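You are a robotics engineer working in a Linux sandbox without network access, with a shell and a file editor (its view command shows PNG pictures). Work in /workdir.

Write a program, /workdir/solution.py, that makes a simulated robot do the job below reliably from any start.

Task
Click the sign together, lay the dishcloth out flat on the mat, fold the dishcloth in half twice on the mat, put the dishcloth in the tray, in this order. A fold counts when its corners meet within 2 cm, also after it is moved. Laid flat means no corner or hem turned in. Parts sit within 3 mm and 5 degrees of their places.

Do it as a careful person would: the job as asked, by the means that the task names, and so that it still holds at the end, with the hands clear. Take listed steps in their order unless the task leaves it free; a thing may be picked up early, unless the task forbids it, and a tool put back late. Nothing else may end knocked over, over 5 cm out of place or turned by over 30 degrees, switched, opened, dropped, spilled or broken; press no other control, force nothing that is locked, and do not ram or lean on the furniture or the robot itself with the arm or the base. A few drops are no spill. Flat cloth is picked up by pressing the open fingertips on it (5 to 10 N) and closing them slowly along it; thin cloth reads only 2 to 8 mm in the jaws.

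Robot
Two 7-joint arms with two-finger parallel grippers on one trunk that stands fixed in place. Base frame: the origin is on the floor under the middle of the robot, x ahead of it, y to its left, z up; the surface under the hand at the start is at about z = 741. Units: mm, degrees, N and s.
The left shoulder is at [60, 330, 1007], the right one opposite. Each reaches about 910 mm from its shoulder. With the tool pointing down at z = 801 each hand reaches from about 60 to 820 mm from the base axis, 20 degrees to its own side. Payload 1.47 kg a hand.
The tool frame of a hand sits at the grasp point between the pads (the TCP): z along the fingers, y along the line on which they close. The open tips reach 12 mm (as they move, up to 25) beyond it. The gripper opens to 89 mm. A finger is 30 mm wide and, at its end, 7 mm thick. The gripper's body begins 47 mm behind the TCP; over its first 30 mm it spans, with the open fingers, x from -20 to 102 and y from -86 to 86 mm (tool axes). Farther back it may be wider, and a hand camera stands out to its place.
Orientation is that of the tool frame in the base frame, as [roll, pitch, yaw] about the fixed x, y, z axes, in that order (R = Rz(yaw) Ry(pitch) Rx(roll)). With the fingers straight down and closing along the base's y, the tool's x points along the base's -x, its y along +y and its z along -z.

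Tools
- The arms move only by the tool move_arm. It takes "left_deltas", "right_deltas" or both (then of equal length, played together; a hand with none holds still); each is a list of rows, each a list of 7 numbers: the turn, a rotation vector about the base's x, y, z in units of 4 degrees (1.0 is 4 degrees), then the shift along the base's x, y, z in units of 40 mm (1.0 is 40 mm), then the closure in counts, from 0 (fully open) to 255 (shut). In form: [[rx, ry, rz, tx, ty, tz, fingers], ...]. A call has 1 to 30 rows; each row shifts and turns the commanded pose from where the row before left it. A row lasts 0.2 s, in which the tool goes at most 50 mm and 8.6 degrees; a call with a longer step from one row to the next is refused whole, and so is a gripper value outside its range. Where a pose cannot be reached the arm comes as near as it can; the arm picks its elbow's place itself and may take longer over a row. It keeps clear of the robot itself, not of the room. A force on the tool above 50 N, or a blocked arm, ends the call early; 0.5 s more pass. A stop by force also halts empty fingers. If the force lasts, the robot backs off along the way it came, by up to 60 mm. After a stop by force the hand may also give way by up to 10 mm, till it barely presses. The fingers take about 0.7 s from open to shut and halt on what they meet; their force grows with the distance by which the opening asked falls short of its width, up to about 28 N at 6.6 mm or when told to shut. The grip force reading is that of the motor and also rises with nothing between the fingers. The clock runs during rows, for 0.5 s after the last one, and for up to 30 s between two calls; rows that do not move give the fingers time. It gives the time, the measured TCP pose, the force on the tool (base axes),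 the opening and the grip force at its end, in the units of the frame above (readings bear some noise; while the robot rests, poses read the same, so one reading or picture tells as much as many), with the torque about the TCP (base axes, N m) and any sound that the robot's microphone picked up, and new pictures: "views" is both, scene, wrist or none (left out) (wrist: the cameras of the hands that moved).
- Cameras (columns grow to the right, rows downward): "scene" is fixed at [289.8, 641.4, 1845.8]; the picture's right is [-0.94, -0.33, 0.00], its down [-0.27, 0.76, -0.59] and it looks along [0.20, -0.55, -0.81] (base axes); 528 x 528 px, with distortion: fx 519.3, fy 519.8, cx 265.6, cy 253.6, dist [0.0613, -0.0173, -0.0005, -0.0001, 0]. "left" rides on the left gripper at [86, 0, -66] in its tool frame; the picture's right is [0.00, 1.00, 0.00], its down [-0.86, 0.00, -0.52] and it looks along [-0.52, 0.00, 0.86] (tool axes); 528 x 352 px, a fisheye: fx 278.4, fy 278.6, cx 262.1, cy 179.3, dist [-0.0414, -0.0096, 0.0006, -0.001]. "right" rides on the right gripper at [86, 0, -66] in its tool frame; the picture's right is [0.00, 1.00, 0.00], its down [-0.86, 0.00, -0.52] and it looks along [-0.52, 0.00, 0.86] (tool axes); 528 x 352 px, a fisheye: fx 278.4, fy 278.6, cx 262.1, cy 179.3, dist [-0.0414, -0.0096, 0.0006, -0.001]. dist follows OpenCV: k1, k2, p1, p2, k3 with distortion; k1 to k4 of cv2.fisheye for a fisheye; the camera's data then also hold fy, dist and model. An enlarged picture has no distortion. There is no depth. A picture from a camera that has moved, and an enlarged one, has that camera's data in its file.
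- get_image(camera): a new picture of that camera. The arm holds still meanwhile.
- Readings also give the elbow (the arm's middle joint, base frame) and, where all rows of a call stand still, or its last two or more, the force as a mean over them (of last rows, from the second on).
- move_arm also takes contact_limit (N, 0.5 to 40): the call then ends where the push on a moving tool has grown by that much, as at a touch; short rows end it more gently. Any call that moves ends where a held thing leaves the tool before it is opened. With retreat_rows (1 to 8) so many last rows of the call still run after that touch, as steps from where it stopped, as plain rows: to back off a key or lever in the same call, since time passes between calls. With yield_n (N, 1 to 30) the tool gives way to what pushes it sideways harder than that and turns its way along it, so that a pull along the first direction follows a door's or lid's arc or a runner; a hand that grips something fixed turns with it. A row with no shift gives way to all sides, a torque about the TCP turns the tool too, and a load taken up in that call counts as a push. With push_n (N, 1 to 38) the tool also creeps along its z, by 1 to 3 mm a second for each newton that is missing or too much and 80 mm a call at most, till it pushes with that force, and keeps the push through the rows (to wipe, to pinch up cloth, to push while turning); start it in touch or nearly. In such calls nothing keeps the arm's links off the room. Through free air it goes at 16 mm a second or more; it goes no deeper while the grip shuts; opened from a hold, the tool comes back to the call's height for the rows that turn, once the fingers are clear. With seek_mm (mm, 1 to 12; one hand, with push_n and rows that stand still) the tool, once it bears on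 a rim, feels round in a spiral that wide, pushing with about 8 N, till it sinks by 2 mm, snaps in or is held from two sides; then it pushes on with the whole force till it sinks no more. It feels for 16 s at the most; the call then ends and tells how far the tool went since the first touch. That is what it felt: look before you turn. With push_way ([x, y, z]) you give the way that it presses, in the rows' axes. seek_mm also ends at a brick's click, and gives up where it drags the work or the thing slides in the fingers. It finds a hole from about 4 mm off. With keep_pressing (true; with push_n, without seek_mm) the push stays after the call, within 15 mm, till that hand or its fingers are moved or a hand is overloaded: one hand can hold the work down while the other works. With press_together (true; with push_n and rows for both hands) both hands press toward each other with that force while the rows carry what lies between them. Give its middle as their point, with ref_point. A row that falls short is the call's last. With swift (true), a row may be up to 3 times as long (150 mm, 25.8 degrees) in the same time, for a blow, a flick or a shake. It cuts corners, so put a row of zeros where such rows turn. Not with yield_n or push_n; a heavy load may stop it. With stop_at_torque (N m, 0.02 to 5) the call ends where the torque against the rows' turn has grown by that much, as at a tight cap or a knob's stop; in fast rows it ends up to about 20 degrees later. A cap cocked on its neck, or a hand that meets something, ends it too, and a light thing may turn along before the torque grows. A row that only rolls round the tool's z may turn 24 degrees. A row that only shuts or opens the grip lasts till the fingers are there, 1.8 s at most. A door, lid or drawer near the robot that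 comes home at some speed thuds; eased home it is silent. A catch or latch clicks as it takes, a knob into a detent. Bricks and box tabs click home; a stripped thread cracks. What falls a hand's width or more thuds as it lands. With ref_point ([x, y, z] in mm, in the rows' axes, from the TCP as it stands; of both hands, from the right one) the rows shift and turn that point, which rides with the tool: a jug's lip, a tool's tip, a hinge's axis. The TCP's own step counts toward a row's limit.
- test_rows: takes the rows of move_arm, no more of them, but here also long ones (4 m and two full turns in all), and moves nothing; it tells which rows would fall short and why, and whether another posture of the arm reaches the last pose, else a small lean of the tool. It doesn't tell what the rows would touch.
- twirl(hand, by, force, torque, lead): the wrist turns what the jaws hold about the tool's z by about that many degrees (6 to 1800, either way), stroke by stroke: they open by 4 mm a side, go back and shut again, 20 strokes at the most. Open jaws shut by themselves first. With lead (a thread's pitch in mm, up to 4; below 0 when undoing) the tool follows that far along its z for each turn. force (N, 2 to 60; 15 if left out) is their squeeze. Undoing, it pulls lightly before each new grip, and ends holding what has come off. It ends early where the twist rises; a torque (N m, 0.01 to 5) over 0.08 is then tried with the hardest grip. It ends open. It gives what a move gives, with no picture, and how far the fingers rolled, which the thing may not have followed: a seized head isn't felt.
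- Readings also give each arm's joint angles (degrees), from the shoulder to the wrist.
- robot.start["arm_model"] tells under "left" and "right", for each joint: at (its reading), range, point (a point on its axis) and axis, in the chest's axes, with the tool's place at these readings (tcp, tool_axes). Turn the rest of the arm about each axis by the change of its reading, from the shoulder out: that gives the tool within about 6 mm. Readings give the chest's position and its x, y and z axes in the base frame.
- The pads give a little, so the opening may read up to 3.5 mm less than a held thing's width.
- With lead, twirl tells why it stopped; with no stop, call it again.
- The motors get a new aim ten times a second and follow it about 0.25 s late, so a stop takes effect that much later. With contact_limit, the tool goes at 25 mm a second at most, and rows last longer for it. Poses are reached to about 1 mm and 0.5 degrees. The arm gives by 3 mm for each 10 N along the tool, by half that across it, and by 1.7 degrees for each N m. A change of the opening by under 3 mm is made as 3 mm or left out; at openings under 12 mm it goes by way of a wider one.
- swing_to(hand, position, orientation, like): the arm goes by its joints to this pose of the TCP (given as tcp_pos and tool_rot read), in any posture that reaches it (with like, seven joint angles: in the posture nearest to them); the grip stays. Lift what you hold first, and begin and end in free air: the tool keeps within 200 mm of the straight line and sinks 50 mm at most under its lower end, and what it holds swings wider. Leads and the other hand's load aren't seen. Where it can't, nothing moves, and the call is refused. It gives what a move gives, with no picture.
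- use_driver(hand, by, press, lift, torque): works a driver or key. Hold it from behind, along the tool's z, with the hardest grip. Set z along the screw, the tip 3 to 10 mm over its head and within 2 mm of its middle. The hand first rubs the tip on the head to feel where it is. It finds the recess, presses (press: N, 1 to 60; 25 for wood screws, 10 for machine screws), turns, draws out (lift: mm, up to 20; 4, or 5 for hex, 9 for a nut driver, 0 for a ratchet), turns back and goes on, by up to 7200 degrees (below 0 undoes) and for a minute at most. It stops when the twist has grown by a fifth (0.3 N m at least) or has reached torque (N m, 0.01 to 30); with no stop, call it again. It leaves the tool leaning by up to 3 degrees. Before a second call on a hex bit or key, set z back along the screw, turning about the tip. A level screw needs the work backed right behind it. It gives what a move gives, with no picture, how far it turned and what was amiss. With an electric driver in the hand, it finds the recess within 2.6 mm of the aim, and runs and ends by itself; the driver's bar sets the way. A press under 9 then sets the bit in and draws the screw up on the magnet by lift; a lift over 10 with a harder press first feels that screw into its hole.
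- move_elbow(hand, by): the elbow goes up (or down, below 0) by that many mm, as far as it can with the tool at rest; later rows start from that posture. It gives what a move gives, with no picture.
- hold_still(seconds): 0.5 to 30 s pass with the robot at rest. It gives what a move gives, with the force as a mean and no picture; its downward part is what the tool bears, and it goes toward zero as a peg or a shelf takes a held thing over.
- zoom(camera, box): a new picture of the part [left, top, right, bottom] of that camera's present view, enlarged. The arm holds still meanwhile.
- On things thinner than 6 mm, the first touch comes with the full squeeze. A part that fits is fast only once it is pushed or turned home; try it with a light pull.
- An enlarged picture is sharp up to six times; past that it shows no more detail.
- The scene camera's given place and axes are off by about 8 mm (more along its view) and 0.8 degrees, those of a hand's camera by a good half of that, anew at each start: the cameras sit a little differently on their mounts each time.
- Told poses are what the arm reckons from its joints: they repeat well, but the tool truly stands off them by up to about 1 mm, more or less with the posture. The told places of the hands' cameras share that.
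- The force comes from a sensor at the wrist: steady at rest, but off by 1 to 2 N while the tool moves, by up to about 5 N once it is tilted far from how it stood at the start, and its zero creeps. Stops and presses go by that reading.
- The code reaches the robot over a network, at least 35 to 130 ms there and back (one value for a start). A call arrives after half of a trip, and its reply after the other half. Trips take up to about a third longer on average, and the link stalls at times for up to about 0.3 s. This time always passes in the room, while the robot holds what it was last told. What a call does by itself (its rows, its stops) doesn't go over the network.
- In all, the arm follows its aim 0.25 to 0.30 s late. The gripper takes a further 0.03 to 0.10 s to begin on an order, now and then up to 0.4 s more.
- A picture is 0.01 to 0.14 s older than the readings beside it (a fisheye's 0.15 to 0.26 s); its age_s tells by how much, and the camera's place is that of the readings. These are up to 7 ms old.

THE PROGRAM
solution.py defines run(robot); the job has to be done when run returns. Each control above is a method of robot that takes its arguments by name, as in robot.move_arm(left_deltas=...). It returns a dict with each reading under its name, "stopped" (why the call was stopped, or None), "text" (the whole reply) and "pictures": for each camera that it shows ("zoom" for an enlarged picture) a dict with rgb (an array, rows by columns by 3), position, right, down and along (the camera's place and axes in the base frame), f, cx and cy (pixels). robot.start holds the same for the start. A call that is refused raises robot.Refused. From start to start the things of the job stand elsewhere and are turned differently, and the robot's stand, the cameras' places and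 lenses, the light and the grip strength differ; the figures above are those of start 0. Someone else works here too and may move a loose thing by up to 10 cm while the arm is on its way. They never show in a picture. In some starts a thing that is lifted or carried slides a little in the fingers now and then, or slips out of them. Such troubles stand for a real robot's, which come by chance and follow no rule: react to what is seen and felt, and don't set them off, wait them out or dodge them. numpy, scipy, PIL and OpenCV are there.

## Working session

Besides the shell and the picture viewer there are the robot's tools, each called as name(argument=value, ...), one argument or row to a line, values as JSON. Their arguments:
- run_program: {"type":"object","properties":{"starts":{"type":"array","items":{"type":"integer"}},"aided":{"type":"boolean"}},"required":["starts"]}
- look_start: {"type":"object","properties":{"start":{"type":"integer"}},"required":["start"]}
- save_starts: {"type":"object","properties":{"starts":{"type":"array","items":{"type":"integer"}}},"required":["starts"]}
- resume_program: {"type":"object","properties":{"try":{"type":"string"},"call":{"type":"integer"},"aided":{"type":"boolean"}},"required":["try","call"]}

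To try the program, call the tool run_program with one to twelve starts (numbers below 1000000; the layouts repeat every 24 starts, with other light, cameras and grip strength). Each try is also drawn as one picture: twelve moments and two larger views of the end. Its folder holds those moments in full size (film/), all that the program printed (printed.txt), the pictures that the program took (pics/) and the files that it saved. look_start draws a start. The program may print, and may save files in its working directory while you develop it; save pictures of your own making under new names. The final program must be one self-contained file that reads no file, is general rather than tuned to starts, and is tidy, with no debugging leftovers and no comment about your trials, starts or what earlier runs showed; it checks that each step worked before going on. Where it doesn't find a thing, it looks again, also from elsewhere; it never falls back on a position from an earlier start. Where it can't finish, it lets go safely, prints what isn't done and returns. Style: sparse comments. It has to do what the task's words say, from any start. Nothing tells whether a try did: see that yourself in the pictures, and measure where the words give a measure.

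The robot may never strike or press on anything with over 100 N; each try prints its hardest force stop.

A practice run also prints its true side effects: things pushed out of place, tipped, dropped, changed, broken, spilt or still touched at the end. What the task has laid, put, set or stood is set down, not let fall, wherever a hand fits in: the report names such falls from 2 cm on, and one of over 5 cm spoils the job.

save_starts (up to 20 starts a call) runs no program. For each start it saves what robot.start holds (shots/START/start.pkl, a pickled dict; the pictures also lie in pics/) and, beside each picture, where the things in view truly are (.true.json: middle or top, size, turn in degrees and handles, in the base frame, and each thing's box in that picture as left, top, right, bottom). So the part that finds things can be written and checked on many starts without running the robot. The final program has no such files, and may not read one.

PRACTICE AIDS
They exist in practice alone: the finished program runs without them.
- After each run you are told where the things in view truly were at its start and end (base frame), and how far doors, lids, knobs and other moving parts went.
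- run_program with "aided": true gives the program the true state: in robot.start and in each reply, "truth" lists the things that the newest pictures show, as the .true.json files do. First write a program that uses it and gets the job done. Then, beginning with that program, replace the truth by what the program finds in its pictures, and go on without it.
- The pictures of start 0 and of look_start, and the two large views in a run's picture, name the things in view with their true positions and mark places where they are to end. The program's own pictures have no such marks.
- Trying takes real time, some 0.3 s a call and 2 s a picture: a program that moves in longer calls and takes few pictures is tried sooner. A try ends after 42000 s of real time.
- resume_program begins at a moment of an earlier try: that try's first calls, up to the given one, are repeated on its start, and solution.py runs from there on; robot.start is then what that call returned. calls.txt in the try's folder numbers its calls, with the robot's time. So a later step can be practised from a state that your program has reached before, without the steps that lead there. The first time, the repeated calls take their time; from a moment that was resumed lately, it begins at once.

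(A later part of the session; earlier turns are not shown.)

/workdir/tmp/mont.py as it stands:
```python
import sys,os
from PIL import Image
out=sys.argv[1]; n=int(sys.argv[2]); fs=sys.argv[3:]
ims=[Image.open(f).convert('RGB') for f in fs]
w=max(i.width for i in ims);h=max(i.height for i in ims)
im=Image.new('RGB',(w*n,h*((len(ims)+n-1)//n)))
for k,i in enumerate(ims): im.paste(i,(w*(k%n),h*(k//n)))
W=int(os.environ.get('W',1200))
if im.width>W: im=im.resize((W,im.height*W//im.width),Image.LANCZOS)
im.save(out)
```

run_program(
  starts=[24,25,26,27,28,29,30,31,32,33,34,35],
  aided=true,
)

```text
start 24: the program ran to its end; ended at 41 s after 33 calls; force stops 0; side effects: none; picture: runs/044_start24/film.png
truly, at the start (base frame, mm): card frame middle [678.0, -317.0, 769.0], turned -164.0 degrees; offer card middle [693.0, 149.0, 778.0], turned -87.0 degrees; header clip middle [689.0, 272.0, 755.0], turned 82.0 degrees; sign post middle [685.0, -209.0, 749.0], turned 176.0 degrees; sign post middle [670.0, -111.0, 749.0], turned 98.0 degrees; dishcloth middle [458.0, 253.0, 739.0], its own corners [[316.0, 462.0, 741.0], [273.0, 199.0, 674.0], [592.0, 52.0, 742.0], [691.0, 315.0, 741.0]], 100% lying open; mat top [490.0, -100.0, 741.0], turned -90.0 degrees; show tray top [545.0, -543.0, 744.0], turned -80.0 degrees; card block middle [691.0, 149.0, 750.0], turned -87.0 degrees; sign foot middle [715.0, 0.0, 752.0], turned -90.0 degrees
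truly, at the end (base frame, mm): card frame middle [678.0, -317.0, 769.0], turned -164.0 degrees; offer card middle [693.0, 149.0, 778.0], turned -87.0 degrees; header clip middle [689.0, 272.0, 755.0], turned 82.0 degrees; sign post middle [685.0, -209.0, 749.0], turned 176.0 degrees; sign post middle [670.0, -111.0, 749.0], turned 98.0 degrees; dishcloth middle [458.0, 253.0, 739.0], its own corners [[316.0, 462.0, 741.0], [273.0, 199.0, 674.0], [592.0, 52.0, 742.0], [691.0, 315.0, 741.0]], 100% lying open; mat top [490.0, -100.0, 741.0], turned -90.0 degrees; show tray top [545.0, -543.0, 744.0], turned -80.0 degrees; tray middle [545.0, -543.0, 771.0], turned -80.0 degrees
  T mat [([490.0, -100.0, 741.0], -90.0, None, None)]

start 25: the program ran to its end; ended at 43 s after 33 calls; force stops 0; side effects: none; picture: runs/044_start25/film.png
truly, at the start (base frame, mm): card frame middle [697.0, -111.0, 769.0], turned 155.0 degrees; offer card middle [720.0, 269.0, 778.0], turned -76.0 degrees; header clip middle [720.0, 394.0, 755.0], turned -136.0 degrees; sign post middle [685.0, 221.0, 750.0], turned -93.0 degrees; sign post middle [765.0, 160.0, 749.0], turned -97.0 degrees; dishcloth middle [477.0, 346.0, 741.0], its own corners [[274.0, 496.0, 736.0], [271.0, 214.0, 738.0], [672.0, 204.0, 741.0], [676.0, 479.0, 741.0]], 100% lying open; mat top [490.0, 0.0, 741.0], turned -90.0 degrees; show tray top [533.0, -393.0, 744.0], turned -91.0 degrees; tray middle [533.0, -393.0, 771.0], turned -91.0 degrees; card block middle [718.0, 269.0, 750.0], turned -76.0 degrees
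truly, at the end (base frame, mm): card frame middle [697.0, -111.0, 769.0], turned 155.0 degrees; offer card middle [720.0, 269.0, 778.0], turned -76.0 degrees; header clip middle [720.0, 394.0, 755.0], turned -136.0 degrees; sign post middle [685.0, 221.0, 750.0], turned -93.0 degrees; sign post middle [765.0, 160.0, 749.0], turned -97.0 degrees; dishcloth middle [477.0, 346.0, 741.0], its own corners [[274.0, 496.0, 736.0], [271.0, 214.0, 738.0], [672.0, 204.0, 741.0], [676.0, 479.0, 741.0]], 100% lying open; mat top [490.0, 0.0, 741.0], turned -90.0 degrees; show tray top [533.0, -393.0, 744.0], turned -91.0 degrees; tray middle [533.0, -393.0, 771.0], turned -91.0 degrees
  T mat [([490.0, 0.0, 741.0], -90.0, None, None)]

start 26: the program ran to its end; ended at 41 s after 33 calls; force stops 0; side effects: none; picture: runs/044_start26/film.png
truly, at the start (base frame, mm): card frame middle [746.0, -218.0, 768.0], turned 42.0 degrees; offer card middle [724.0, 163.0, 778.0], turned -62.0 degrees; header clip middle [749.0, 254.0, 755.0], turned -138.0 degrees; sign post middle [667.0, -189.0, 749.0], turned -68.0 degrees; dishcloth middle [449.0, 237.0, 739.0], its own corners [[273.0, 397.0, 711.0], [276.0, 119.0, 690.0], [634.0, 90.0, 742.0], [655.0, 361.0, 741.0]], 95% lying open; mat top [490.0, -100.0, 741.0], turned -90.0 degrees; show tray top [610.0, -449.0, 744.0], turned -94.0 degrees; card block middle [723.0, 162.0, 750.0], turned -62.0 degrees; tray middle [610.0, -449.0, 771.0], turned -94.0 degrees; sign foot middle [715.0, 0.0, 752.0], turned -90.0 degrees
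truly, at the end (base frame, mm): card frame middle [746.0, -218.0, 768.0], turned 42.0 degrees; offer card middle [724.0, 163.0, 778.0], turned -62.0 degrees; header clip middle [749.0, 254.0, 755.0], turned -138.0 degrees; sign post middle [621.0, 190.0, 749.0], turned 124.0 degrees; sign post middle [667.0, -189.0, 749.0], turned -68.0 degrees; dishcloth middle [449.0, 237.0, 739.0], its own corners [[273.0, 397.0, 711.0], [276.0, 119.0, 690.0], [634.0, 90.0, 742.0], [655.0, 361.0, 741.0]], 95% lying open; mat top [490.0, -100.0, 741.0], turned -90.0 degrees; show tray top [610.0, -449.0, 744.0], turned -94.0 degrees; tray middle [610.0, -449.0, 771.0], turned -94.0 degrees
  T mat [([490.0, -100.0, 741.0], -90.0, None, None)]

start 27: the program ran to its end; ended at 42 s after 33 calls; force stops 0; side effects: none; picture: runs/044_start27/film.png
truly, at the start (base frame, mm): card frame middle [620.0, -316.0, 769.0], turned -156.0 degrees; offer card middle [679.0, 106.0, 778.0], turned -88.0 degrees; header clip middle [637.0, 122.0, 755.0], turned -90.0 degrees; sign post middle [657.0, -143.0, 749.0], turned 165.0 degrees; sign post middle [663.0, -226.0, 749.0], turned -94.0 degrees; dishcloth middle [408.0, 213.0, 740.0], its own corners [[218.0, 345.0, 702.0], [217.0, 64.0, 725.0], [614.0, 87.0, 741.0], [593.0, 368.0, 741.0]], 100% lying open; mat top [440.0, -150.0, 741.0], turned -90.0 degrees; show tray top [544.0, -545.0, 744.0], turned -101.0 degrees; card block middle [677.0, 106.0, 750.0], turned -88.0 degrees; sign foot middle [665.0, -50.0, 752.0], turned -90.0 degrees; leaflet middle [838.0, -18.0, 873.0], turned -98.0 degrees
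truly, at the end (base frame, mm): card frame middle [620.0, -316.0, 769.0], turned -156.0 degrees; offer card middle [679.0, 106.0, 778.0], turned -88.0 degrees; header clip middle [637.0, 122.0, 755.0], turned -90.0 degrees; sign post middle [657.0, -143.0, 749.0], turned 165.0 degrees; sign post middle [663.0, -226.0, 749.0], turned -94.0 degrees; dishcloth middle [408.0, 213.0, 740.0], its own corners [[218.0, 345.0, 702.0], [217.0, 64.0, 725.0], [614.0, 87.0, 741.0], [593.0, 368.0, 741.0]], 100% lying open; mat top [440.0, -150.0, 741.0], turned -90.0 degrees; show tray top [544.0, -545.0, 744.0], turned -101.0 degrees; tray middle [544.0, -545.0, 771.0], turned -101.0 degrees
  T mat [([440.0, -150.0, 741.0], -90.0, None, None)]

start 28: the program ran to its end; ended at 45 s after 33 calls; force stops 0; side effects: none; picture: runs/044_start28/film.png
truly, at the start (base frame, mm): card frame middle [619.0, -209.0, 769.0], turned 18.0 degrees; offer card middle [644.0, 78.0, 778.0], turned -92.0 degrees; header clip middle [706.0, 148.0, 755.0], turned 96.0 degrees; sign post middle [659.0, -328.0, 749.0], turned 115.0 degrees; sign post middle [742.0, -320.0, 749.0], turned -153.0 degrees; dishcloth middle [402.0, 270.0, 739.0], its own corners [[249.0, 472.0, 741.0], [223.0, 204.0, 671.0], [547.0, 77.0, 742.0], [631.0, 345.0, 741.0]], 100% lying open; mat top [440.0, -150.0, 741.0], turned -90.0 degrees; show tray top [490.0, -585.0, 744.0], turned -92.0 degrees; card block middle [642.0, 78.0, 750.0], turned -92.0 degrees; sign foot middle [665.0, -50.0, 752.0], turned -90.0 degrees
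truly, at the end (base frame, mm): card frame middle [619.0, -209.0, 769.0], turned 18.0 degrees; offer card middle [644.0, 78.0, 778.0], turned -92.0 degrees; header clip middle [706.0, 148.0, 755.0], turned 96.0 degrees; sign post middle [659.0, -328.0, 749.0], turned 115.0 degrees; sign post middle [742.0, -320.0, 749.0], turned -153.0 degrees; dishcloth middle [402.0, 270.0, 739.0], its own corners [[249.0, 472.0, 741.0], [223.0, 204.0, 671.0], [547.0, 77.0, 742.0], [631.0, 345.0, 741.0]], 100% lying open; mat top [440.0, -150.0, 741.0], turned -90.0 degrees; show tray top [490.0, -585.0, 744.0], turned -92.0 degrees; tray middle [490.0, -585.0, 771.0], turned -92.0 degrees
  T mat [([440.0, -150.0, 741.0], -90.0, None, None)]

start 29: the program ran to its end; ended at 40 s after 33 calls; force stops 0; side effects: none; picture: runs/044_start29/film.png
truly, at the start (base frame, mm): card frame middle [683.0, -55.0, 768.0], turned -178.0 degrees; offer card middle [697.0, 162.0, 778.0], turned -103.0 degrees; header clip middle [634.0, 251.0, 755.0], turned 95.0 degrees; sign post middle [738.0, -223.0, 749.0], turned 125.0 degrees; sign post middle [677.0, -166.0, 749.0], turned -86.0 degrees; dishcloth middle [400.0, 307.0, 739.0], its own corners [[221.0, 406.0, 675.0], [227.0, 132.0, 738.0], [622.0, 213.0, 741.0], [561.0, 488.0, 741.0]], 100% lying open; mat top [440.0, -50.0, 741.0], turned -90.0 degrees; show tray top [524.0, -487.0, 744.0], turned -81.0 degrees; sign foot middle [665.0, 50.0, 752.0], turned -90.0 degrees; tray middle [524.0, -487.0, 771.0], turned -81.0 degrees; card block middle [696.0, 162.0, 750.0], turned -103.0 degrees
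truly, at the end (base frame, mm): card frame middle [683.0, -55.0, 768.0], turned -178.0 degrees; offer card middle [697.0, 162.0, 778.0], turned -103.0 degrees; header clip middle [634.0, 251.0, 755.0], turned 95.0 degrees; sign post middle [738.0, -223.0, 749.0], turned 125.0 degrees; sign post middle [677.0, -166.0, 749.0], turned -86.0 degrees; dishcloth middle [400.0, 307.0, 739.0], its own corners [[221.0, 406.0, 675.0], [227.0, 132.0, 738.0], [622.0, 213.0, 741.0], [561.0, 488.0, 741.0]], 100% lying open; mat top [440.0, -50.0, 741.0], turned -90.0 degrees; show tray top [524.0, -487.0, 744.0], turned -81.0 degrees; tray middle [524.0, -487.0, 771.0], turned -81.0 degrees
  T mat [([440.0, -50.0, 741.0], -90.0, None, None)]

start 30: the program ran to its end; ended at 45 s after 33 calls; force stops 0; side effects: none; picture: runs/044_start30/film.png
truly, at the start (base frame, mm): card frame middle [730.0, -184.0, 768.0], turned 11.0 degrees; offer card middle [705.0, 273.0, 778.0], turned -88.0 degrees; header clip middle [632.0, 271.0, 755.0], turned 58.0 degrees; sign post middle [732.0, 163.0, 749.0], turned -108.0 degrees; sign post middle [698.0, 32.0, 749.0], turned -12.0 degrees; dishcloth middle [421.0, 375.0, 740.0], its own corners [[241.0, 553.0, 741.0], [213.0, 275.0, 709.0], [593.0, 205.0, 742.0], [638.0, 483.0, 741.0]], 100% lying open; mat top [440.0, 50.0, 741.0], turned -90.0 degrees; show tray top [475.0, -394.0, 744.0], turned -90.0 degrees; sign foot middle [665.0, 150.0, 752.0], turned -90.0 degrees; card block middle [703.0, 273.0, 750.0], turned -88.0 degrees; tray middle [475.0, -394.0, 771.0], turned -90.0 degrees; leaflet middle [859.0, 150.0, 873.0], turned -90.0 degrees
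truly, at the end (base frame, mm): card frame middle [730.0, -184.0, 768.0], turned 11.0 degrees; offer card middle [705.0, 273.0, 778.0], turned -88.0 degrees; header clip middle [632.0, 271.0, 755.0], turned 58.0 degrees; sign post middle [732.0, 163.0, 749.0], turned -108.0 degrees; sign post middle [698.0, 32.0, 749.0], turned -12.0 degrees; dishcloth middle [421.0, 375.0, 740.0], its own corners [[241.0, 553.0, 741.0], [213.0, 275.0, 709.0], [593.0, 205.0, 742.0], [638.0, 483.0, 741.0]], 100% lying open; mat top [440.0, 50.0, 741.0], turned -90.0 degrees; show tray top [475.0, -394.0, 744.0], turned -90.0 degrees; tray middle [475.0, -394.0, 771.0], turned -90.0 degrees
  T mat [([440.0, 50.0, 741.0], -90.0, None, None)]

start 31: the program ran to its end; ended at 43 s after 33 calls; force stops 0; side effects: none; picture: runs/044_start31/film.png
truly, at the start (base frame, mm): card frame middle [712.0, -244.0, 768.0], turned 175.0 degrees; offer card middle [581.0, 219.0, 778.0], turned -60.0 degrees; header clip middle [592.0, 334.0, 755.0], turned -137.0 degrees; sign post middle [651.0, -147.0, 749.0], turned -98.0 degrees; sign post middle [597.0, -94.0, 749.0], turned 95.0 degrees; dishcloth middle [361.0, 337.0, 739.0], its own corners [[212.0, 542.0, 741.0], [173.0, 276.0, 679.0], [502.0, 141.0, 742.0], [592.0, 407.0, 741.0]], 100% lying open; mat top [390.0, -50.0, 741.0], turned -90.0 degrees; show tray top [499.0, -434.0, 744.0], turned -95.0 degrees; card block middle [579.0, 218.0, 750.0], turned -60.0 degrees; sign foot middle [615.0, 50.0, 752.0], turned -90.0 degrees
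truly, at the end (base frame, mm): card frame middle [712.0, -244.0, 768.0], turned 175.0 degrees; offer card middle [581.0, 219.0, 778.0], turned -60.0 degrees; header clip middle [592.0, 334.0, 755.0], turned -137.0 degrees; sign post middle [651.0, -147.0, 749.0], turned -98.0 degrees; sign post middle [597.0, -94.0, 749.0], turned 95.0 degrees; dishcloth middle [361.0, 337.0, 739.0], its own corners [[212.0, 542.0, 741.0], [173.0, 276.0, 679.0], [502.0, 141.0, 742.0], [592.0, 407.0, 741.0]], 100% lying open; mat top [390.0, -50.0, 741.0], turned -90.0 degrees; show tray top [499.0, -434.0, 744.0], turned -95.0 degrees; tray middle [499.0, -434.0, 771.0], turned -95.0 degrees
  T mat [([390.0, -50.0, 741.0], -90.0, None, None)]

start 32: the program ran to its end; ended at 42 s after 33 calls; force stops 0; side effects: none; picture: runs/044_start32/film.png
truly, at the start (base frame, mm): card frame middle [684.0, -127.0, 768.0], turned -114.0 degrees; offer card middle [679.0, 257.0, 778.0], turned -88.0 degrees; header clip middle [702.0, 403.0, 755.0], turned 6.0 degrees; sign post middle [610.0, 261.0, 749.0], turned -27.0 degrees; sign post middle [803.0, -183.0, 749.0], turned 130.0 degrees; dishcloth middle [409.0, 314.0, 740.0], its own corners [[273.0, 526.0, 741.0], [222.0, 265.0, 677.0], [545.0, 121.0, 742.0], [633.0, 347.0, 741.0]], 97% lying open; mat top [440.0, 0.0, 741.0], turned -90.0 degrees; show tray top [522.0, -421.0, 744.0], turned -87.0 degrees; sign foot middle [665.0, 100.0, 752.0], turned -90.0 degrees; card block middle [677.0, 256.0, 750.0], turned -88.0 degrees; leaflet middle [853.0, 93.0, 873.0], turned -90.0 degrees
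truly, at the end (base frame, mm): card frame middle [684.0, -127.0, 768.0], turned -114.0 degrees; offer card middle [679.0, 257.0, 778.0], turned -88.0 degrees; header clip middle [702.0, 403.0, 755.0], turned 6.0 degrees; sign post middle [610.0, 261.0, 749.0], turned -27.0 degrees; sign post middle [803.0, -183.0, 749.0], turned 130.0 degrees; dishcloth middle [409.0, 314.0, 740.0], its own corners [[273.0, 526.0, 741.0], [222.0, 265.0, 677.0], [545.0, 121.0, 742.0], [633.0, 347.0, 741.0]], 97% lying open; mat top [440.0, 0.0, 741.0], turned -90.0 degrees; show tray top [522.0, -421.0, 744.0], turned -87.0 degrees; tray middle [522.0, -421.0, 771.0], turned -87.0 degrees
  T mat [([440.0, 0.0, 741.0], -90.0, None, None)]

start 33: the program ran to its end; ended at 43 s after 33 calls; force stops 0; side effects: none; picture: runs/044_start33/film.png
truly, at the start (base frame, mm): card frame middle [617.0, -348.0, 769.0], turned 26.0 degrees; offer card middle [626.0, 85.0, 778.0], turned -78.0 degrees; header clip middle [719.0, 137.0, 755.0], turned -104.0 degrees; sign post middle [661.0, -264.0, 749.0], turned -124.0 degrees; sign post middle [740.0, -372.0, 749.0], turned -28.0 degrees; dishcloth middle [470.0, 277.0, 741.0], its own corners [[259.0, 416.0, 741.0], [270.0, 134.0, 741.0], [672.0, 145.0, 741.0], [661.0, 426.0, 741.0]], 100% lying open; mat top [440.0, -150.0, 741.0], turned -90.0 degrees; show tray top [560.0, -562.0, 744.0], turned -90.0 degrees; tray middle [560.0, -562.0, 771.0], turned -90.0 degrees
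truly, at the end (base frame, mm): card frame middle [617.0, -348.0, 769.0], turned 26.0 degrees; offer card middle [626.0, 85.0, 778.0], turned -78.0 degrees; header clip middle [719.0, 137.0, 755.0], turned -104.0 degrees; sign post middle [661.0, -264.0, 749.0], turned -124.0 degrees; sign post middle [740.0, -372.0, 749.0], turned -28.0 degrees; dishcloth middle [470.0, 277.0, 741.0], its own corners [[259.0, 416.0, 741.0], [270.0, 134.0, 741.0], [672.0, 145.0, 741.0], [661.0, 426.0, 741.0]], 100% lying open; mat top [440.0, -150.0, 741.0], turned -90.0 degrees; show tray top [560.0, -562.0, 744.0], turned -90.0 degrees; tray middle [560.0, -562.0, 771.0], turned -90.0 degrees
  T mat [([440.0, -150.0, 741.0], -90.0, None, None)]

start 34: the program ran to its end; ended at 44 s after 34 calls; force stops 0; side effects: none; picture: runs/044_start34/film.png
truly, at the start (base frame, mm): card frame middle [700.0, -240.0, 768.0], turned -79.0 degrees; offer card middle [743.0, 162.0, 778.0], turned -100.0 degrees; header clip middle [721.0, 269.0, 755.0], turned -3.0 degrees; sign post middle [676.0, -98.0, 750.0], turned -20.0 degrees; sign post middle [767.0, -70.0, 749.0], turned 109.0 degrees; dishcloth middle [461.0, 312.0, 740.0], its own corners [[267.0, 431.0, 698.0], [274.0, 153.0, 736.0], [673.0, 198.0, 741.0], [637.0, 477.0, 741.0]], 100% lying open; mat top [490.0, -50.0, 741.0], turned -90.0 degrees; show tray top [592.0, -472.0, 744.0], turned -91.0 degrees; card block middle [741.0, 163.0, 750.0], turned -100.0 degrees; sign foot middle [715.0, 50.0, 752.0], turned -90.0 degrees; tray middle [592.0, -472.0, 771.0], turned -91.0 degrees
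truly, at the end (base frame, mm): card frame middle [700.0, -240.0, 768.0], turned -79.0 degrees; offer card middle [743.0, 162.0, 778.0], turned -100.0 degrees; header clip middle [721.0, 269.0, 755.0], turned -3.0 degrees; sign post middle [676.0, -98.0, 750.0], turned -20.0 degrees; sign post middle [767.0, -70.0, 749.0], turned 109.0 degrees; dishcloth middle [461.0, 312.0, 740.0], its own corners [[267.0, 431.0, 698.0], [274.0, 153.0, 736.0], [673.0, 198.0, 741.0], [637.0, 477.0, 741.0]], 100% lying open; mat top [490.0, -50.0, 741.0], turned -90.0 degrees; show tray top [592.0, -472.0, 744.0], turned -91.0 degrees; tray middle [592.0, -472.0, 771.0], turned -91.0 degrees
  T mat [([490.0, -50.0, 741.0], -90.0, None, None)]

start 35: the program ran to its end; ended at 41 s after 33 calls; force stops 0; side effects: none; picture: runs/044_start35/film.png
truly, at the start (base frame, mm): card frame middle [715.0, -44.0, 768.0], turned 104.0 degrees; offer card middle [625.0, 317.0, 778.0], turned -119.0 degrees; header clip middle [758.0, 407.0, 755.0], turned -20.0 degrees; sign post middle [694.0, -169.0, 749.0], turned -71.0 degrees; sign post middle [615.0, 53.0, 750.0], turned -17.0 degrees; dishcloth middle [400.0, 460.0, 739.0], its own corners [[233.0, 651.0, 740.0], [225.0, 379.0, 673.0], [556.0, 276.0, 742.0], [623.0, 549.0, 741.0]], 99% lying open; mat top [440.0, 50.0, 741.0], turned -90.0 degrees; show tray top [565.0, -367.0, 744.0], turned -94.0 degrees; tray middle [565.0, -367.0, 771.0], turned -94.0 degrees; card block middle [623.0, 318.0, 750.0], turned -119.0 degrees; sign foot middle [665.0, 150.0, 752.0], turned -90.0 degrees
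truly, at the end (base frame, mm): card frame middle [715.0, -44.0, 768.0], turned 104.0 degrees; offer card middle [625.0, 317.0, 778.0], turned -119.0 degrees; header clip middle [758.0, 407.0, 755.0], turned -20.0 degrees; sign post middle [694.0, -169.0, 749.0], turned -71.0 degrees; sign post middle [615.0, 53.0, 750.0], turned -17.0 degrees; dishcloth middle [400.0, 460.0, 739.0], its own corners [[233.0, 651.0, 740.0], [225.0, 379.0, 673.0], [556.0, 276.0, 742.0], [623.0, 549.0, 741.0]], 99% lying open; mat top [440.0, 50.0, 741.0], turned -90.0 degrees; show tray top [565.0, -367.0, 744.0], turned -94.0 degrees; tray middle [565.0, -367.0, 771.0], turned -94.0 degrees
  T mat [([440.0, 50.0, 741.0], -90.0, None, None)]
```

run_program(
  starts=[36,37,38,39,40,41,42,43,44,45,46,47],
  aided=true,
)

```text
start 36: the program ran to its end; ended at 41 s after 33 calls; force stops 0; side effects: none; picture: runs/045_start36/film.png
truly, at the start (base frame, mm): card frame middle [670.0, -179.0, 768.0], turned 164.0 degrees; offer card middle [667.0, 197.0, 778.0], turned -78.0 degrees; header clip middle [578.0, 326.0, 755.0], turned 92.0 degrees; sign post middle [657.0, -271.0, 749.0], turned -3.0 degrees; sign post middle [686.0, -101.0, 749.0], turned -130.0 degrees; dishcloth middle [389.0, 295.0, 738.0], its own corners [[229.0, 465.0, 707.0], [228.0, 188.0, 672.0], [565.0, 133.0, 742.0], [595.0, 389.0, 745.0]], 91% lying open; mat top [440.0, -50.0, 741.0], turned -90.0 degrees; show tray top [509.0, -455.0, 744.0], turned -94.0 degrees; card block middle [665.0, 197.0, 750.0], turned -78.0 degrees; tray middle [509.0, -455.0, 771.0], turned -94.0 degrees; sign foot middle [665.0, 50.0, 752.0], turned -90.0 degrees
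truly, at the end (base frame, mm): card frame middle [670.0, -179.0, 768.0], turned 164.0 degrees; offer card middle [667.0, 197.0, 778.0], turned -78.0 degrees; header clip middle [578.0, 326.0, 755.0], turned 92.0 degrees; sign post middle [657.0, -271.0, 749.0], turned -3.0 degrees; sign post middle [686.0, -101.0, 749.0], turned -130.0 degrees; dishcloth middle [389.0, 295.0, 738.0], its own corners [[229.0, 465.0, 707.0], [228.0, 188.0, 672.0], [565.0, 133.0, 742.0], [595.0, 389.0, 745.0]], 91% lying open; mat top [440.0, -50.0, 741.0], turned -90.0 degrees; show tray top [509.0, -455.0, 744.0], turned -94.0 degrees; tray middle [509.0, -455.0, 771.0], turned -94.0 degrees
  T mat [([440.0, -50.0, 741.0], -90.0, None, None)]

start 37: the program ran to its end; ended at 42 s after 33 calls; force stops 0; side effects: none; picture: runs/045_start37/film.png
truly, at the start (base frame, mm): card frame middle [709.0, -202.0, 768.0], turned -128.0 degrees; offer card middle [615.0, 224.0, 778.0], turned -64.0 degrees; header clip middle [546.0, 405.0, 755.0], turned 57.0 degrees; sign post middle [599.0, -66.0, 775.0], turned -109.0 degrees; sign post middle [591.0, -142.0, 749.0], turned -141.0 degrees; dishcloth middle [373.0, 349.0, 742.0], its own corners [[221.0, 549.0, 741.0], [165.0, 282.0, 697.0], [521.0, 160.0, 742.0], [585.0, 426.0, 751.0]], 100% lying open; mat top [390.0, -50.0, 741.0], turned -90.0 degrees; show tray top [501.0, -437.0, 744.0], turned -84.0 degrees; sign foot middle [615.0, 50.0, 752.0], turned -90.0 degrees; card block middle [613.0, 223.0, 750.0], turned -64.0 degrees; tray middle [501.0, -437.0, 771.0], turned -84.0 degrees; leaflet middle [774.0, 87.0, 873.0], turned -91.0 degrees
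truly, at the end (base frame, mm): card frame middle [709.0, -202.0, 768.0], turned -128.0 degrees; offer card middle [615.0, 224.0, 778.0], turned -64.0 degrees; header clip middle [546.0, 405.0, 755.0], turned 57.0 degrees; sign post middle [599.0, -66.0, 775.0], turned -109.0 degrees; sign post middle [591.0, -142.0, 749.0], turned -141.0 degrees; dishcloth middle [373.0, 349.0, 742.0], its own corners [[221.0, 549.0, 741.0], [165.0, 282.0, 697.0], [521.0, 160.0, 742.0], [585.0, 426.0, 751.0]], 100% lying open; mat top [390.0, -50.0, 741.0], turned -90.0 degrees; show tray top [501.0, -437.0, 744.0], turned -84.0 degrees; tray middle [501.0, -437.0, 771.0], turned -84.0 degrees
  T mat [([390.0, -50.0, 741.0], -90.0, None, None)]

start 38: the program ran to its end; ended at 42 s after 33 calls; force stops 0; side effects: none; picture: runs/045_start38/film.png
truly, at the start (base frame, mm): card frame middle [751.0, -263.0, 768.0], turned -141.0 degrees; offer card middle [763.0, 161.0, 778.0], turned -71.0 degrees; header clip middle [779.0, 326.0, 755.0], turned -79.0 degrees; sign post middle [690.0, 205.0, 749.0], turned -34.0 degrees; sign post middle [721.0, -60.0, 749.0], turned 54.0 degrees; dishcloth middle [510.0, 308.0, 739.0], its own corners [[378.0, 523.0, 741.0], [322.0, 264.0, 675.0], [637.0, 106.0, 742.0], [742.0, 358.0, 741.0]], 100% lying open; mat top [540.0, -50.0, 741.0], turned -90.0 degrees; show tray top [629.0, -493.0, 744.0], turned -84.0 degrees
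truly, at the end (base frame, mm): card frame middle [751.0, -263.0, 768.0], turned -141.0 degrees; offer card middle [763.0, 161.0, 778.0], turned -71.0 degrees; header clip middle [779.0, 326.0, 755.0], turned -79.0 degrees; sign post middle [690.0, 205.0, 749.0], turned -34.0 degrees; sign post middle [721.0, -60.0, 749.0], turned 54.0 degrees; dishcloth middle [510.0, 308.0, 739.0], its own corners [[378.0, 523.0, 741.0], [322.0, 264.0, 675.0], [637.0, 106.0, 742.0], [742.0, 358.0, 741.0]], 100% lying open; mat top [540.0, -50.0, 741.0], turned -90.0 degrees; show tray top [629.0, -493.0, 744.0], turned -84.0 degrees; tray middle [629.0, -493.0, 771.0], turned -84.0 degrees
  T mat [([540.0, -50.0, 741.0], -90.0, None, None)]

start 39: the program ran to its end; ended at 45 s after 33 calls; force stops 0; side effects: none; picture: runs/045_start39/film.png
truly, at the start (base frame, mm): card frame middle [660.0, -177.0, 768.0], turned -77.0 degrees; offer card middle [705.0, 235.0, 778.0], turned -63.0 degrees; header clip middle [572.0, 276.0, 756.0], turned 88.0 degrees; sign post middle [616.0, 240.0, 749.0], turned 106.0 degrees; sign post middle [681.0, -8.0, 749.0], turned -111.0 degrees; dishcloth middle [481.0, 402.0, 741.0], its own corners [[234.0, 454.0, 741.0], [347.0, 196.0, 742.0], [717.0, 353.0, 741.0], [604.0, 610.0, 741.0]], 100% lying open; mat top [440.0, 0.0, 741.0], turned -90.0 degrees; show tray top [496.0, -448.0, 744.0], turned -103.0 degrees; sign foot middle [665.0, 100.0, 752.0], turned -90.0 degrees; card block middle [703.0, 235.0, 750.0], turned -63.0 degrees; leaflet middle [856.0, 113.0, 873.0], turned -89.0 degrees; tray middle [496.0, -448.0, 771.0], turned -103.0 degrees
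truly, at the end (base frame, mm): card frame middle [660.0, -177.0, 768.0], turned -77.0 degrees; offer card middle [705.0, 235.0, 778.0], turned -63.0 degrees; header clip middle [572.0, 276.0, 756.0], turned 88.0 degrees; sign post middle [616.0, 240.0, 749.0], turned 106.0 degrees; sign post middle [681.0, -8.0, 749.0], turned -111.0 degrees; dishcloth middle [481.0, 402.0, 741.0], its own corners [[234.0, 454.0, 741.0], [347.0, 196.0, 742.0], [717.0, 353.0, 741.0], [604.0, 610.0, 741.0]], 100% lying open; mat top [440.0, 0.0, 741.0], turned -90.0 degrees; show tray top [496.0, -448.0, 744.0], turned -103.0 degrees; tray middle [496.0, -448.0, 771.0], turned -103.0 degrees
  T mat [([440.0, 0.0, 741.0], -90.0, None, None)]

start 40: the program ran to its end; ended at 43 s after 33 calls; force stops 0; side effects: none; picture: runs/045_start40/film.png
truly, at the start (base frame, mm): card frame middle [685.0, -271.0, 768.0], turned 109.0 degrees; offer card middle [735.0, 154.0, 778.0], turned -93.0 degrees; header clip middle [654.0, 177.0, 755.0], turned -109.0 degrees; sign post middle [696.0, -180.0, 749.0], turned 25.0 degrees; sign post middle [771.0, -290.0, 749.0], turned -121.0 degrees; dishcloth middle [474.0, 249.0, 742.0], its own corners [[279.0, 408.0, 740.0], [264.0, 128.0, 729.0], [661.0, 114.0, 754.0], [680.0, 375.0, 741.0]], 100% lying open; mat top [490.0, -100.0, 741.0], turned -90.0 degrees; show tray top [609.0, -524.0, 744.0], turned -99.0 degrees; card block middle [734.0, 154.0, 750.0], turned -93.0 degrees; sign foot middle [715.0, 0.0, 752.0], turned -90.0 degrees
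truly, at the end (base frame, mm): card frame middle [685.0, -271.0, 768.0], turned 109.0 degrees; offer card middle [735.0, 154.0, 778.0], turned -93.0 degrees; header clip middle [654.0, 177.0, 755.0], turned -109.0 degrees; sign post middle [696.0, -180.0, 749.0], turned 25.0 degrees; sign post middle [771.0, -290.0, 749.0], turned -121.0 degrees; dishcloth middle [474.0, 249.0, 742.0], its own corners [[279.0, 408.0, 740.0], [264.0, 128.0, 729.0], [661.0, 114.0, 754.0], [680.0, 375.0, 741.0]], 100% lying open; mat top [490.0, -100.0, 741.0], turned -90.0 degrees; show tray top [609.0, -524.0, 744.0], turned -99.0 degrees; tray middle [609.0, -524.0, 771.0], turned -99.0 degrees
  T mat [([490.0, -100.0, 741.0], -90.0, None, None)]

start 41: the program ran to its end; ended at 42 s after 33 calls; force stops 0; side effects: none; picture: runs/045_start41/film.png
truly, at the start (base frame, mm): card frame middle [640.0, -146.0, 769.0], turned -168.0 degrees; offer card middle [687.0, 216.0, 778.0], turned -70.0 degrees; header clip middle [717.0, 326.0, 755.0], turned -90.0 degrees; sign post middle [650.0, -49.0, 749.0], turned 162.0 degrees; sign post middle [723.0, -103.0, 749.0], turned -98.0 degrees; dishcloth middle [384.0, 328.0, 736.0], its own corners [[231.0, 485.0, 689.0], [228.0, 206.0, 674.0], [569.0, 178.0, 742.0], [584.0, 459.0, 741.0]], 92% lying open; mat top [440.0, 0.0, 741.0], turned -90.0 degrees; show tray top [495.0, -425.0, 744.0], turned -99.0 degrees; tray middle [495.0, -425.0, 771.0], turned -99.0 degrees; card block middle [686.0, 215.0, 750.0], turned -70.0 degrees
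truly, at the end (base frame, mm): card frame middle [640.0, -146.0, 769.0], turned -168.0 degrees; offer card middle [687.0, 216.0, 778.0], turned -70.0 degrees; header clip middle [717.0, 326.0, 755.0], turned -90.0 degrees; sign post middle [650.0, -49.0, 749.0], turned 162.0 degrees; sign post middle [723.0, -103.0, 749.0], turned -98.0 degrees; dishcloth middle [384.0, 328.0, 736.0], its own corners [[231.0, 485.0, 689.0], [228.0, 206.0, 674.0], [569.0, 178.0, 742.0], [584.0, 459.0, 741.0]], 92% lying open; mat top [440.0, 0.0, 741.0], turned -90.0 degrees; show tray top [495.0, -425.0, 744.0], turned -99.0 degrees; tray middle [495.0, -425.0, 771.0], turned -99.0 degrees
  T mat [([440.0, 0.0, 741.0], -90.0, None, None)]

start 42: the program ran to its end; ended at 42 s after 33 calls; force stops 0; side effects: none; picture: runs/045_start42/film.png
truly, at the start (base frame, mm): card frame middle [701.0, 24.0, 768.0], turned 112.0 degrees; offer card middle [765.0, 291.0, 778.0], turned -102.0 degrees; header clip middle [727.0, 407.0, 755.0], turned -135.0 degrees; sign post middle [688.0, 312.0, 749.0], turned -3.0 degrees; sign post middle [674.0, -82.0, 750.0], turned 31.0 degrees; dishcloth middle [455.0, 448.0, 739.0], its own corners [[269.0, 574.0, 696.0], [268.0, 294.0, 726.0], [664.0, 328.0, 741.0], [637.0, 608.0, 741.0]], 100% lying open; mat top [490.0, 50.0, 741.0], turned -90.0 degrees; show tray top [561.0, -386.0, 744.0], turned -88.0 degrees; tray middle [561.0, -386.0, 771.0], turned -88.0 degrees
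truly, at the end (base frame, mm): card frame middle [701.0, 24.0, 768.0], turned 112.0 degrees; offer card middle [765.0, 291.0, 778.0], turned -102.0 degrees; header clip middle [727.0, 407.0, 755.0], turned -135.0 degrees; sign post middle [688.0, 312.0, 749.0], turned -3.0 degrees; sign post middle [674.0, -82.0, 750.0], turned 31.0 degrees; dishcloth middle [455.0, 448.0, 739.0], its own corners [[269.0, 574.0, 696.0], [268.0, 294.0, 726.0], [664.0, 328.0, 741.0], [637.0, 608.0, 741.0]], 100% lying open; mat top [490.0, 50.0, 741.0], turned -90.0 degrees; show tray top [561.0, -386.0, 744.0], turned -88.0 degrees; tray middle [561.0, -386.0, 771.0], turned -88.0 degrees
  T mat [([490.0, 50.0, 741.0], -90.0, None, None)]

start 43: the program ran to its end; ended at 45 s after 33 calls; force stops 0; side effects: none; picture: runs/045_start43/film.png
truly, at the start (base frame, mm): card frame middle [669.0, -75.0, 768.0], turned -85.0 degrees; offer card middle [709.0, 313.0, 778.0], turned -87.0 degrees; header clip middle [718.0, 443.0, 755.0], turned -23.0 degrees; sign post middle [704.0, 47.0, 749.0], turned 46.0 degrees; sign post middle [780.0, -97.0, 749.0], turned -25.0 degrees; dishcloth middle [473.0, 459.0, 740.0], its own corners [[259.0, 562.0, 708.0], [298.0, 286.0, 741.0], [694.0, 361.0, 741.0], [638.0, 637.0, 741.0]], 100% lying open; mat top [490.0, 50.0, 741.0], turned -90.0 degrees; show tray top [551.0, -321.0, 744.0], turned -99.0 degrees; tray middle [551.0, -321.0, 771.0], turned -99.0 degrees
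truly, at the end (base frame, mm): card frame middle [669.0, -75.0, 768.0], turned -85.0 degrees; offer card middle [709.0, 313.0, 778.0], turned -87.0 degrees; header clip middle [718.0, 443.0, 755.0], turned -23.0 degrees; sign post middle [704.0, 47.0, 749.0], turned 46.0 degrees; sign post middle [780.0, -97.0, 749.0], turned -25.0 degrees; dishcloth middle [473.0, 459.0, 740.0], its own corners [[259.0, 562.0, 708.0], [298.0, 286.0, 741.0], [694.0, 361.0, 741.0], [638.0, 637.0, 741.0]], 100% lying open; mat top [490.0, 50.0, 741.0], turned -90.0 degrees; show tray top [551.0, -321.0, 744.0], turned -99.0 degrees; tray middle [551.0, -321.0, 771.0], turned -99.0 degrees
  T mat [([490.0, 50.0, 741.0], -90.0, None, None)]

start 44: the program ran to its end; ended at 41 s after 33 calls; force stops 0; side effects: none; picture: runs/045_start44/film.png
truly, at the start (base frame, mm): card frame middle [681.0, -186.0, 768.0], turned -6.0 degrees; offer card middle [641.0, 204.0, 778.0], turned -94.0 degrees; header clip middle [622.0, 384.0, 755.0], turned 91.0 degrees; sign post middle [790.0, -135.0, 749.0], turned 11.0 degrees; sign post middle [662.0, -80.0, 749.0], turned 113.0 degrees; dishcloth middle [410.0, 331.0, 740.0], its own corners [[216.0, 466.0, 708.0], [216.0, 185.0, 727.0], [615.0, 202.0, 741.0], [599.0, 483.0, 741.0]], 100% lying open; mat top [440.0, -50.0, 741.0], turned -90.0 degrees; show tray top [522.0, -482.0, 744.0], turned -93.0 degrees; card block middle [639.0, 204.0, 750.0], turned -94.0 degrees; sign foot middle [665.0, 50.0, 752.0], turned -90.0 degrees; leaflet middle [822.0, 116.0, 873.0], turned -94.0 degrees; tray middle [522.0, -482.0, 771.0], turned -93.0 degrees
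truly, at the end (base frame, mm): card frame middle [681.0, -186.0, 768.0], turned -6.0 degrees; offer card middle [641.0, 204.0, 778.0], turned -94.0 degrees; header clip middle [622.0, 384.0, 755.0], turned 91.0 degrees; sign post middle [790.0, -135.0, 749.0], turned 11.0 degrees; sign post middle [662.0, -80.0, 749.0], turned 113.0 degrees; dishcloth middle [410.0, 331.0, 740.0], its own corners [[216.0, 466.0, 708.0], [216.0, 185.0, 727.0], [615.0, 202.0, 741.0], [599.0, 483.0, 741.0]], 100% lying open; mat top [440.0, -50.0, 741.0], turned -90.0 degrees; show tray top [522.0, -482.0, 744.0], turned -93.0 degrees; tray middle [522.0, -482.0, 771.0], turned -93.0 degrees
  T mat [([440.0, -50.0, 741.0], -90.0, None, None)]

start 45: the program ran to its end; ended at 46 s after 33 calls; force stops 0; side effects: none; picture: runs/045_start45/film.png
truly, at the start (base frame, mm): card frame middle [787.0, -276.0, 768.0], turned 92.0 degrees; offer card middle [685.0, 183.0, 778.0], turned -116.0 degrees; header clip middle [790.0, 311.0, 755.0], turned -82.0 degrees; sign post middle [626.0, -139.0, 749.0], turned 47.0 degrees; sign post middle [629.0, -279.0, 749.0], turned -42.0 degrees; dishcloth middle [414.0, 388.0, 740.0], its own corners [[208.0, 456.0, 683.0], [266.0, 192.0, 741.0], [646.0, 324.0, 741.0], [550.0, 588.0, 741.0]], 100% lying open; mat top [440.0, -50.0, 741.0], turned -90.0 degrees; show tray top [554.0, -489.0, 744.0], turned -91.0 degrees; card block middle [683.0, 184.0, 750.0], turned -116.0 degrees; sign foot middle [665.0, 50.0, 752.0], turned -90.0 degrees; tray middle [554.0, -489.0, 771.0], turned -91.0 degrees
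truly, at the end (base frame, mm): card frame middle [787.0, -276.0, 768.0], turned 92.0 degrees; offer card middle [685.0, 183.0, 778.0], turned -116.0 degrees; header clip middle [790.0, 311.0, 755.0], turned -82.0 degrees; sign post middle [626.0, -139.0, 749.0], turned 47.0 degrees; sign post middle [629.0, -279.0, 749.0], turned -42.0 degrees; dishcloth middle [414.0, 388.0, 740.0], its own corners [[208.0, 456.0, 683.0], [266.0, 192.0, 741.0], [646.0, 324.0, 741.0], [550.0, 588.0, 741.0]], 100% lying open; mat top [440.0, -50.0, 741.0], turned -90.0 degrees; show tray top [554.0, -489.0, 744.0], turned -91.0 degrees; tray middle [554.0, -489.0, 771.0], turned -91.0 degrees
  T mat [([440.0, -50.0, 741.0], -90.0, None, None)]

start 46: the program ran to its end; ended at 43 s after 33 calls; force stops 0; side effects: none; picture: runs/045_start46/film.png
truly, at the start (base frame, mm): card frame middle [702.0, -204.0, 768.0], turned -170.0 degrees; offer card middle [639.0, 301.0, 778.0], turned -62.0 degrees; header clip middle [679.0, 409.0, 755.0], turned 107.0 degrees; sign post middle [761.0, -99.0, 749.0], turned -139.0 degrees; sign post middle [645.0, -81.0, 749.0], turned -127.0 degrees; dishcloth middle [405.0, 338.0, 739.0], its own corners [[227.0, 515.0, 731.0], [223.0, 237.0, 686.0], [576.0, 168.0, 742.0], [620.0, 446.0, 741.0]], 100% lying open; mat top [440.0, 0.0, 741.0], turned -90.0 degrees; show tray top [540.0, -423.0, 744.0], turned -98.0 degrees; tray middle [540.0, -423.0, 771.0], turned -98.0 degrees; card block middle [637.0, 301.0, 750.0], turned -62.0 degrees; stock carton middle [870.0, -520.0, 795.0], turned -90.0 degrees
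truly, at the end (base frame, mm): card frame middle [702.0, -204.0, 768.0], turned -170.0 degrees; offer card middle [639.0, 301.0, 778.0], turned -62.0 degrees; header clip middle [679.0, 409.0, 755.0], turned 107.0 degrees; sign post middle [761.0, -99.0, 749.0], turned -139.0 degrees; sign post middle [645.0, -81.0, 749.0], turned -127.0 degrees; dishcloth middle [405.0, 338.0, 739.0], its own corners [[227.0, 515.0, 731.0], [223.0, 237.0, 686.0], [576.0, 168.0, 742.0], [620.0, 446.0, 741.0]], 100% lying open; mat top [440.0, 0.0, 741.0], turned -90.0 degrees; show tray top [540.0, -423.0, 744.0], turned -98.0 degrees; tray middle [540.0, -423.0, 771.0], turned -98.0 degrees
  T mat [([440.0, 0.0, 741.0], -90.0, None, None)]

start 47: the program ran to its end; ended at 46 s after 33 calls; force stops 0; side effects: none; picture: runs/045_start47/film.png
truly, at the start (base frame, mm): card frame middle [769.0, -265.0, 768.0], turned -172.0 degrees; offer card middle [757.0, 193.0, 778.0], turned -61.0 degrees; header clip middle [639.0, 404.0, 755.0], turned -21.0 degrees; sign post middle [698.0, -104.0, 749.0], turned 169.0 degrees; sign post middle [768.0, 85.0, 749.0], turned 62.0 degrees; dishcloth middle [460.0, 263.0, 740.0], its own corners [[267.0, 393.0, 703.0], [269.0, 112.0, 731.0], [666.0, 141.0, 741.0], [634.0, 399.0, 772.0]], 100% lying open; mat top [490.0, -50.0, 741.0], turned -90.0 degrees; show tray top [537.0, -486.0, 744.0], turned -103.0 degrees; tray middle [537.0, -486.0, 771.0], turned -103.0 degrees
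truly, at the end (base frame, mm): card frame middle [769.0, -265.0, 768.0], turned -172.0 degrees; offer card middle [757.0, 193.0, 778.0], turned -61.0 degrees; header clip middle [639.0, 404.0, 755.0], turned -21.0 degrees; sign post middle [698.0, -104.0, 749.0], turned 169.0 degrees; sign post middle [768.0, 85.0, 749.0], turned 62.0 degrees; dishcloth middle [460.0, 263.0, 740.0], its own corners [[267.0, 393.0, 703.0], [269.0, 112.0, 731.0], [666.0, 141.0, 741.0], [634.0, 399.0, 772.0]], 100% lying open; mat top [490.0, -50.0, 741.0], turned -90.0 degrees; show tray top [537.0, -486.0, 744.0], turned -103.0 degrees; tray middle [537.0, -486.0, 771.0], turned -103.0 degrees
  T mat [([490.0, -50.0, 741.0], -90.0, None, None)]
```

```bash
cd /workdir; W=1584 python3 tmp/mont.py tmp/a.png 3 $(ls runs/044_start26/pics/*.png | grep -v 000_ | grep -v zoom) $(ls runs/045_start36/pics/*.png | grep -v 000_ | grep -v zoom);  W=1600 python3 tmp/mont.py tmp/b.png 4 $(ls runs/045_start36/pics/*zoom.png)
```

```text
(no output)
```

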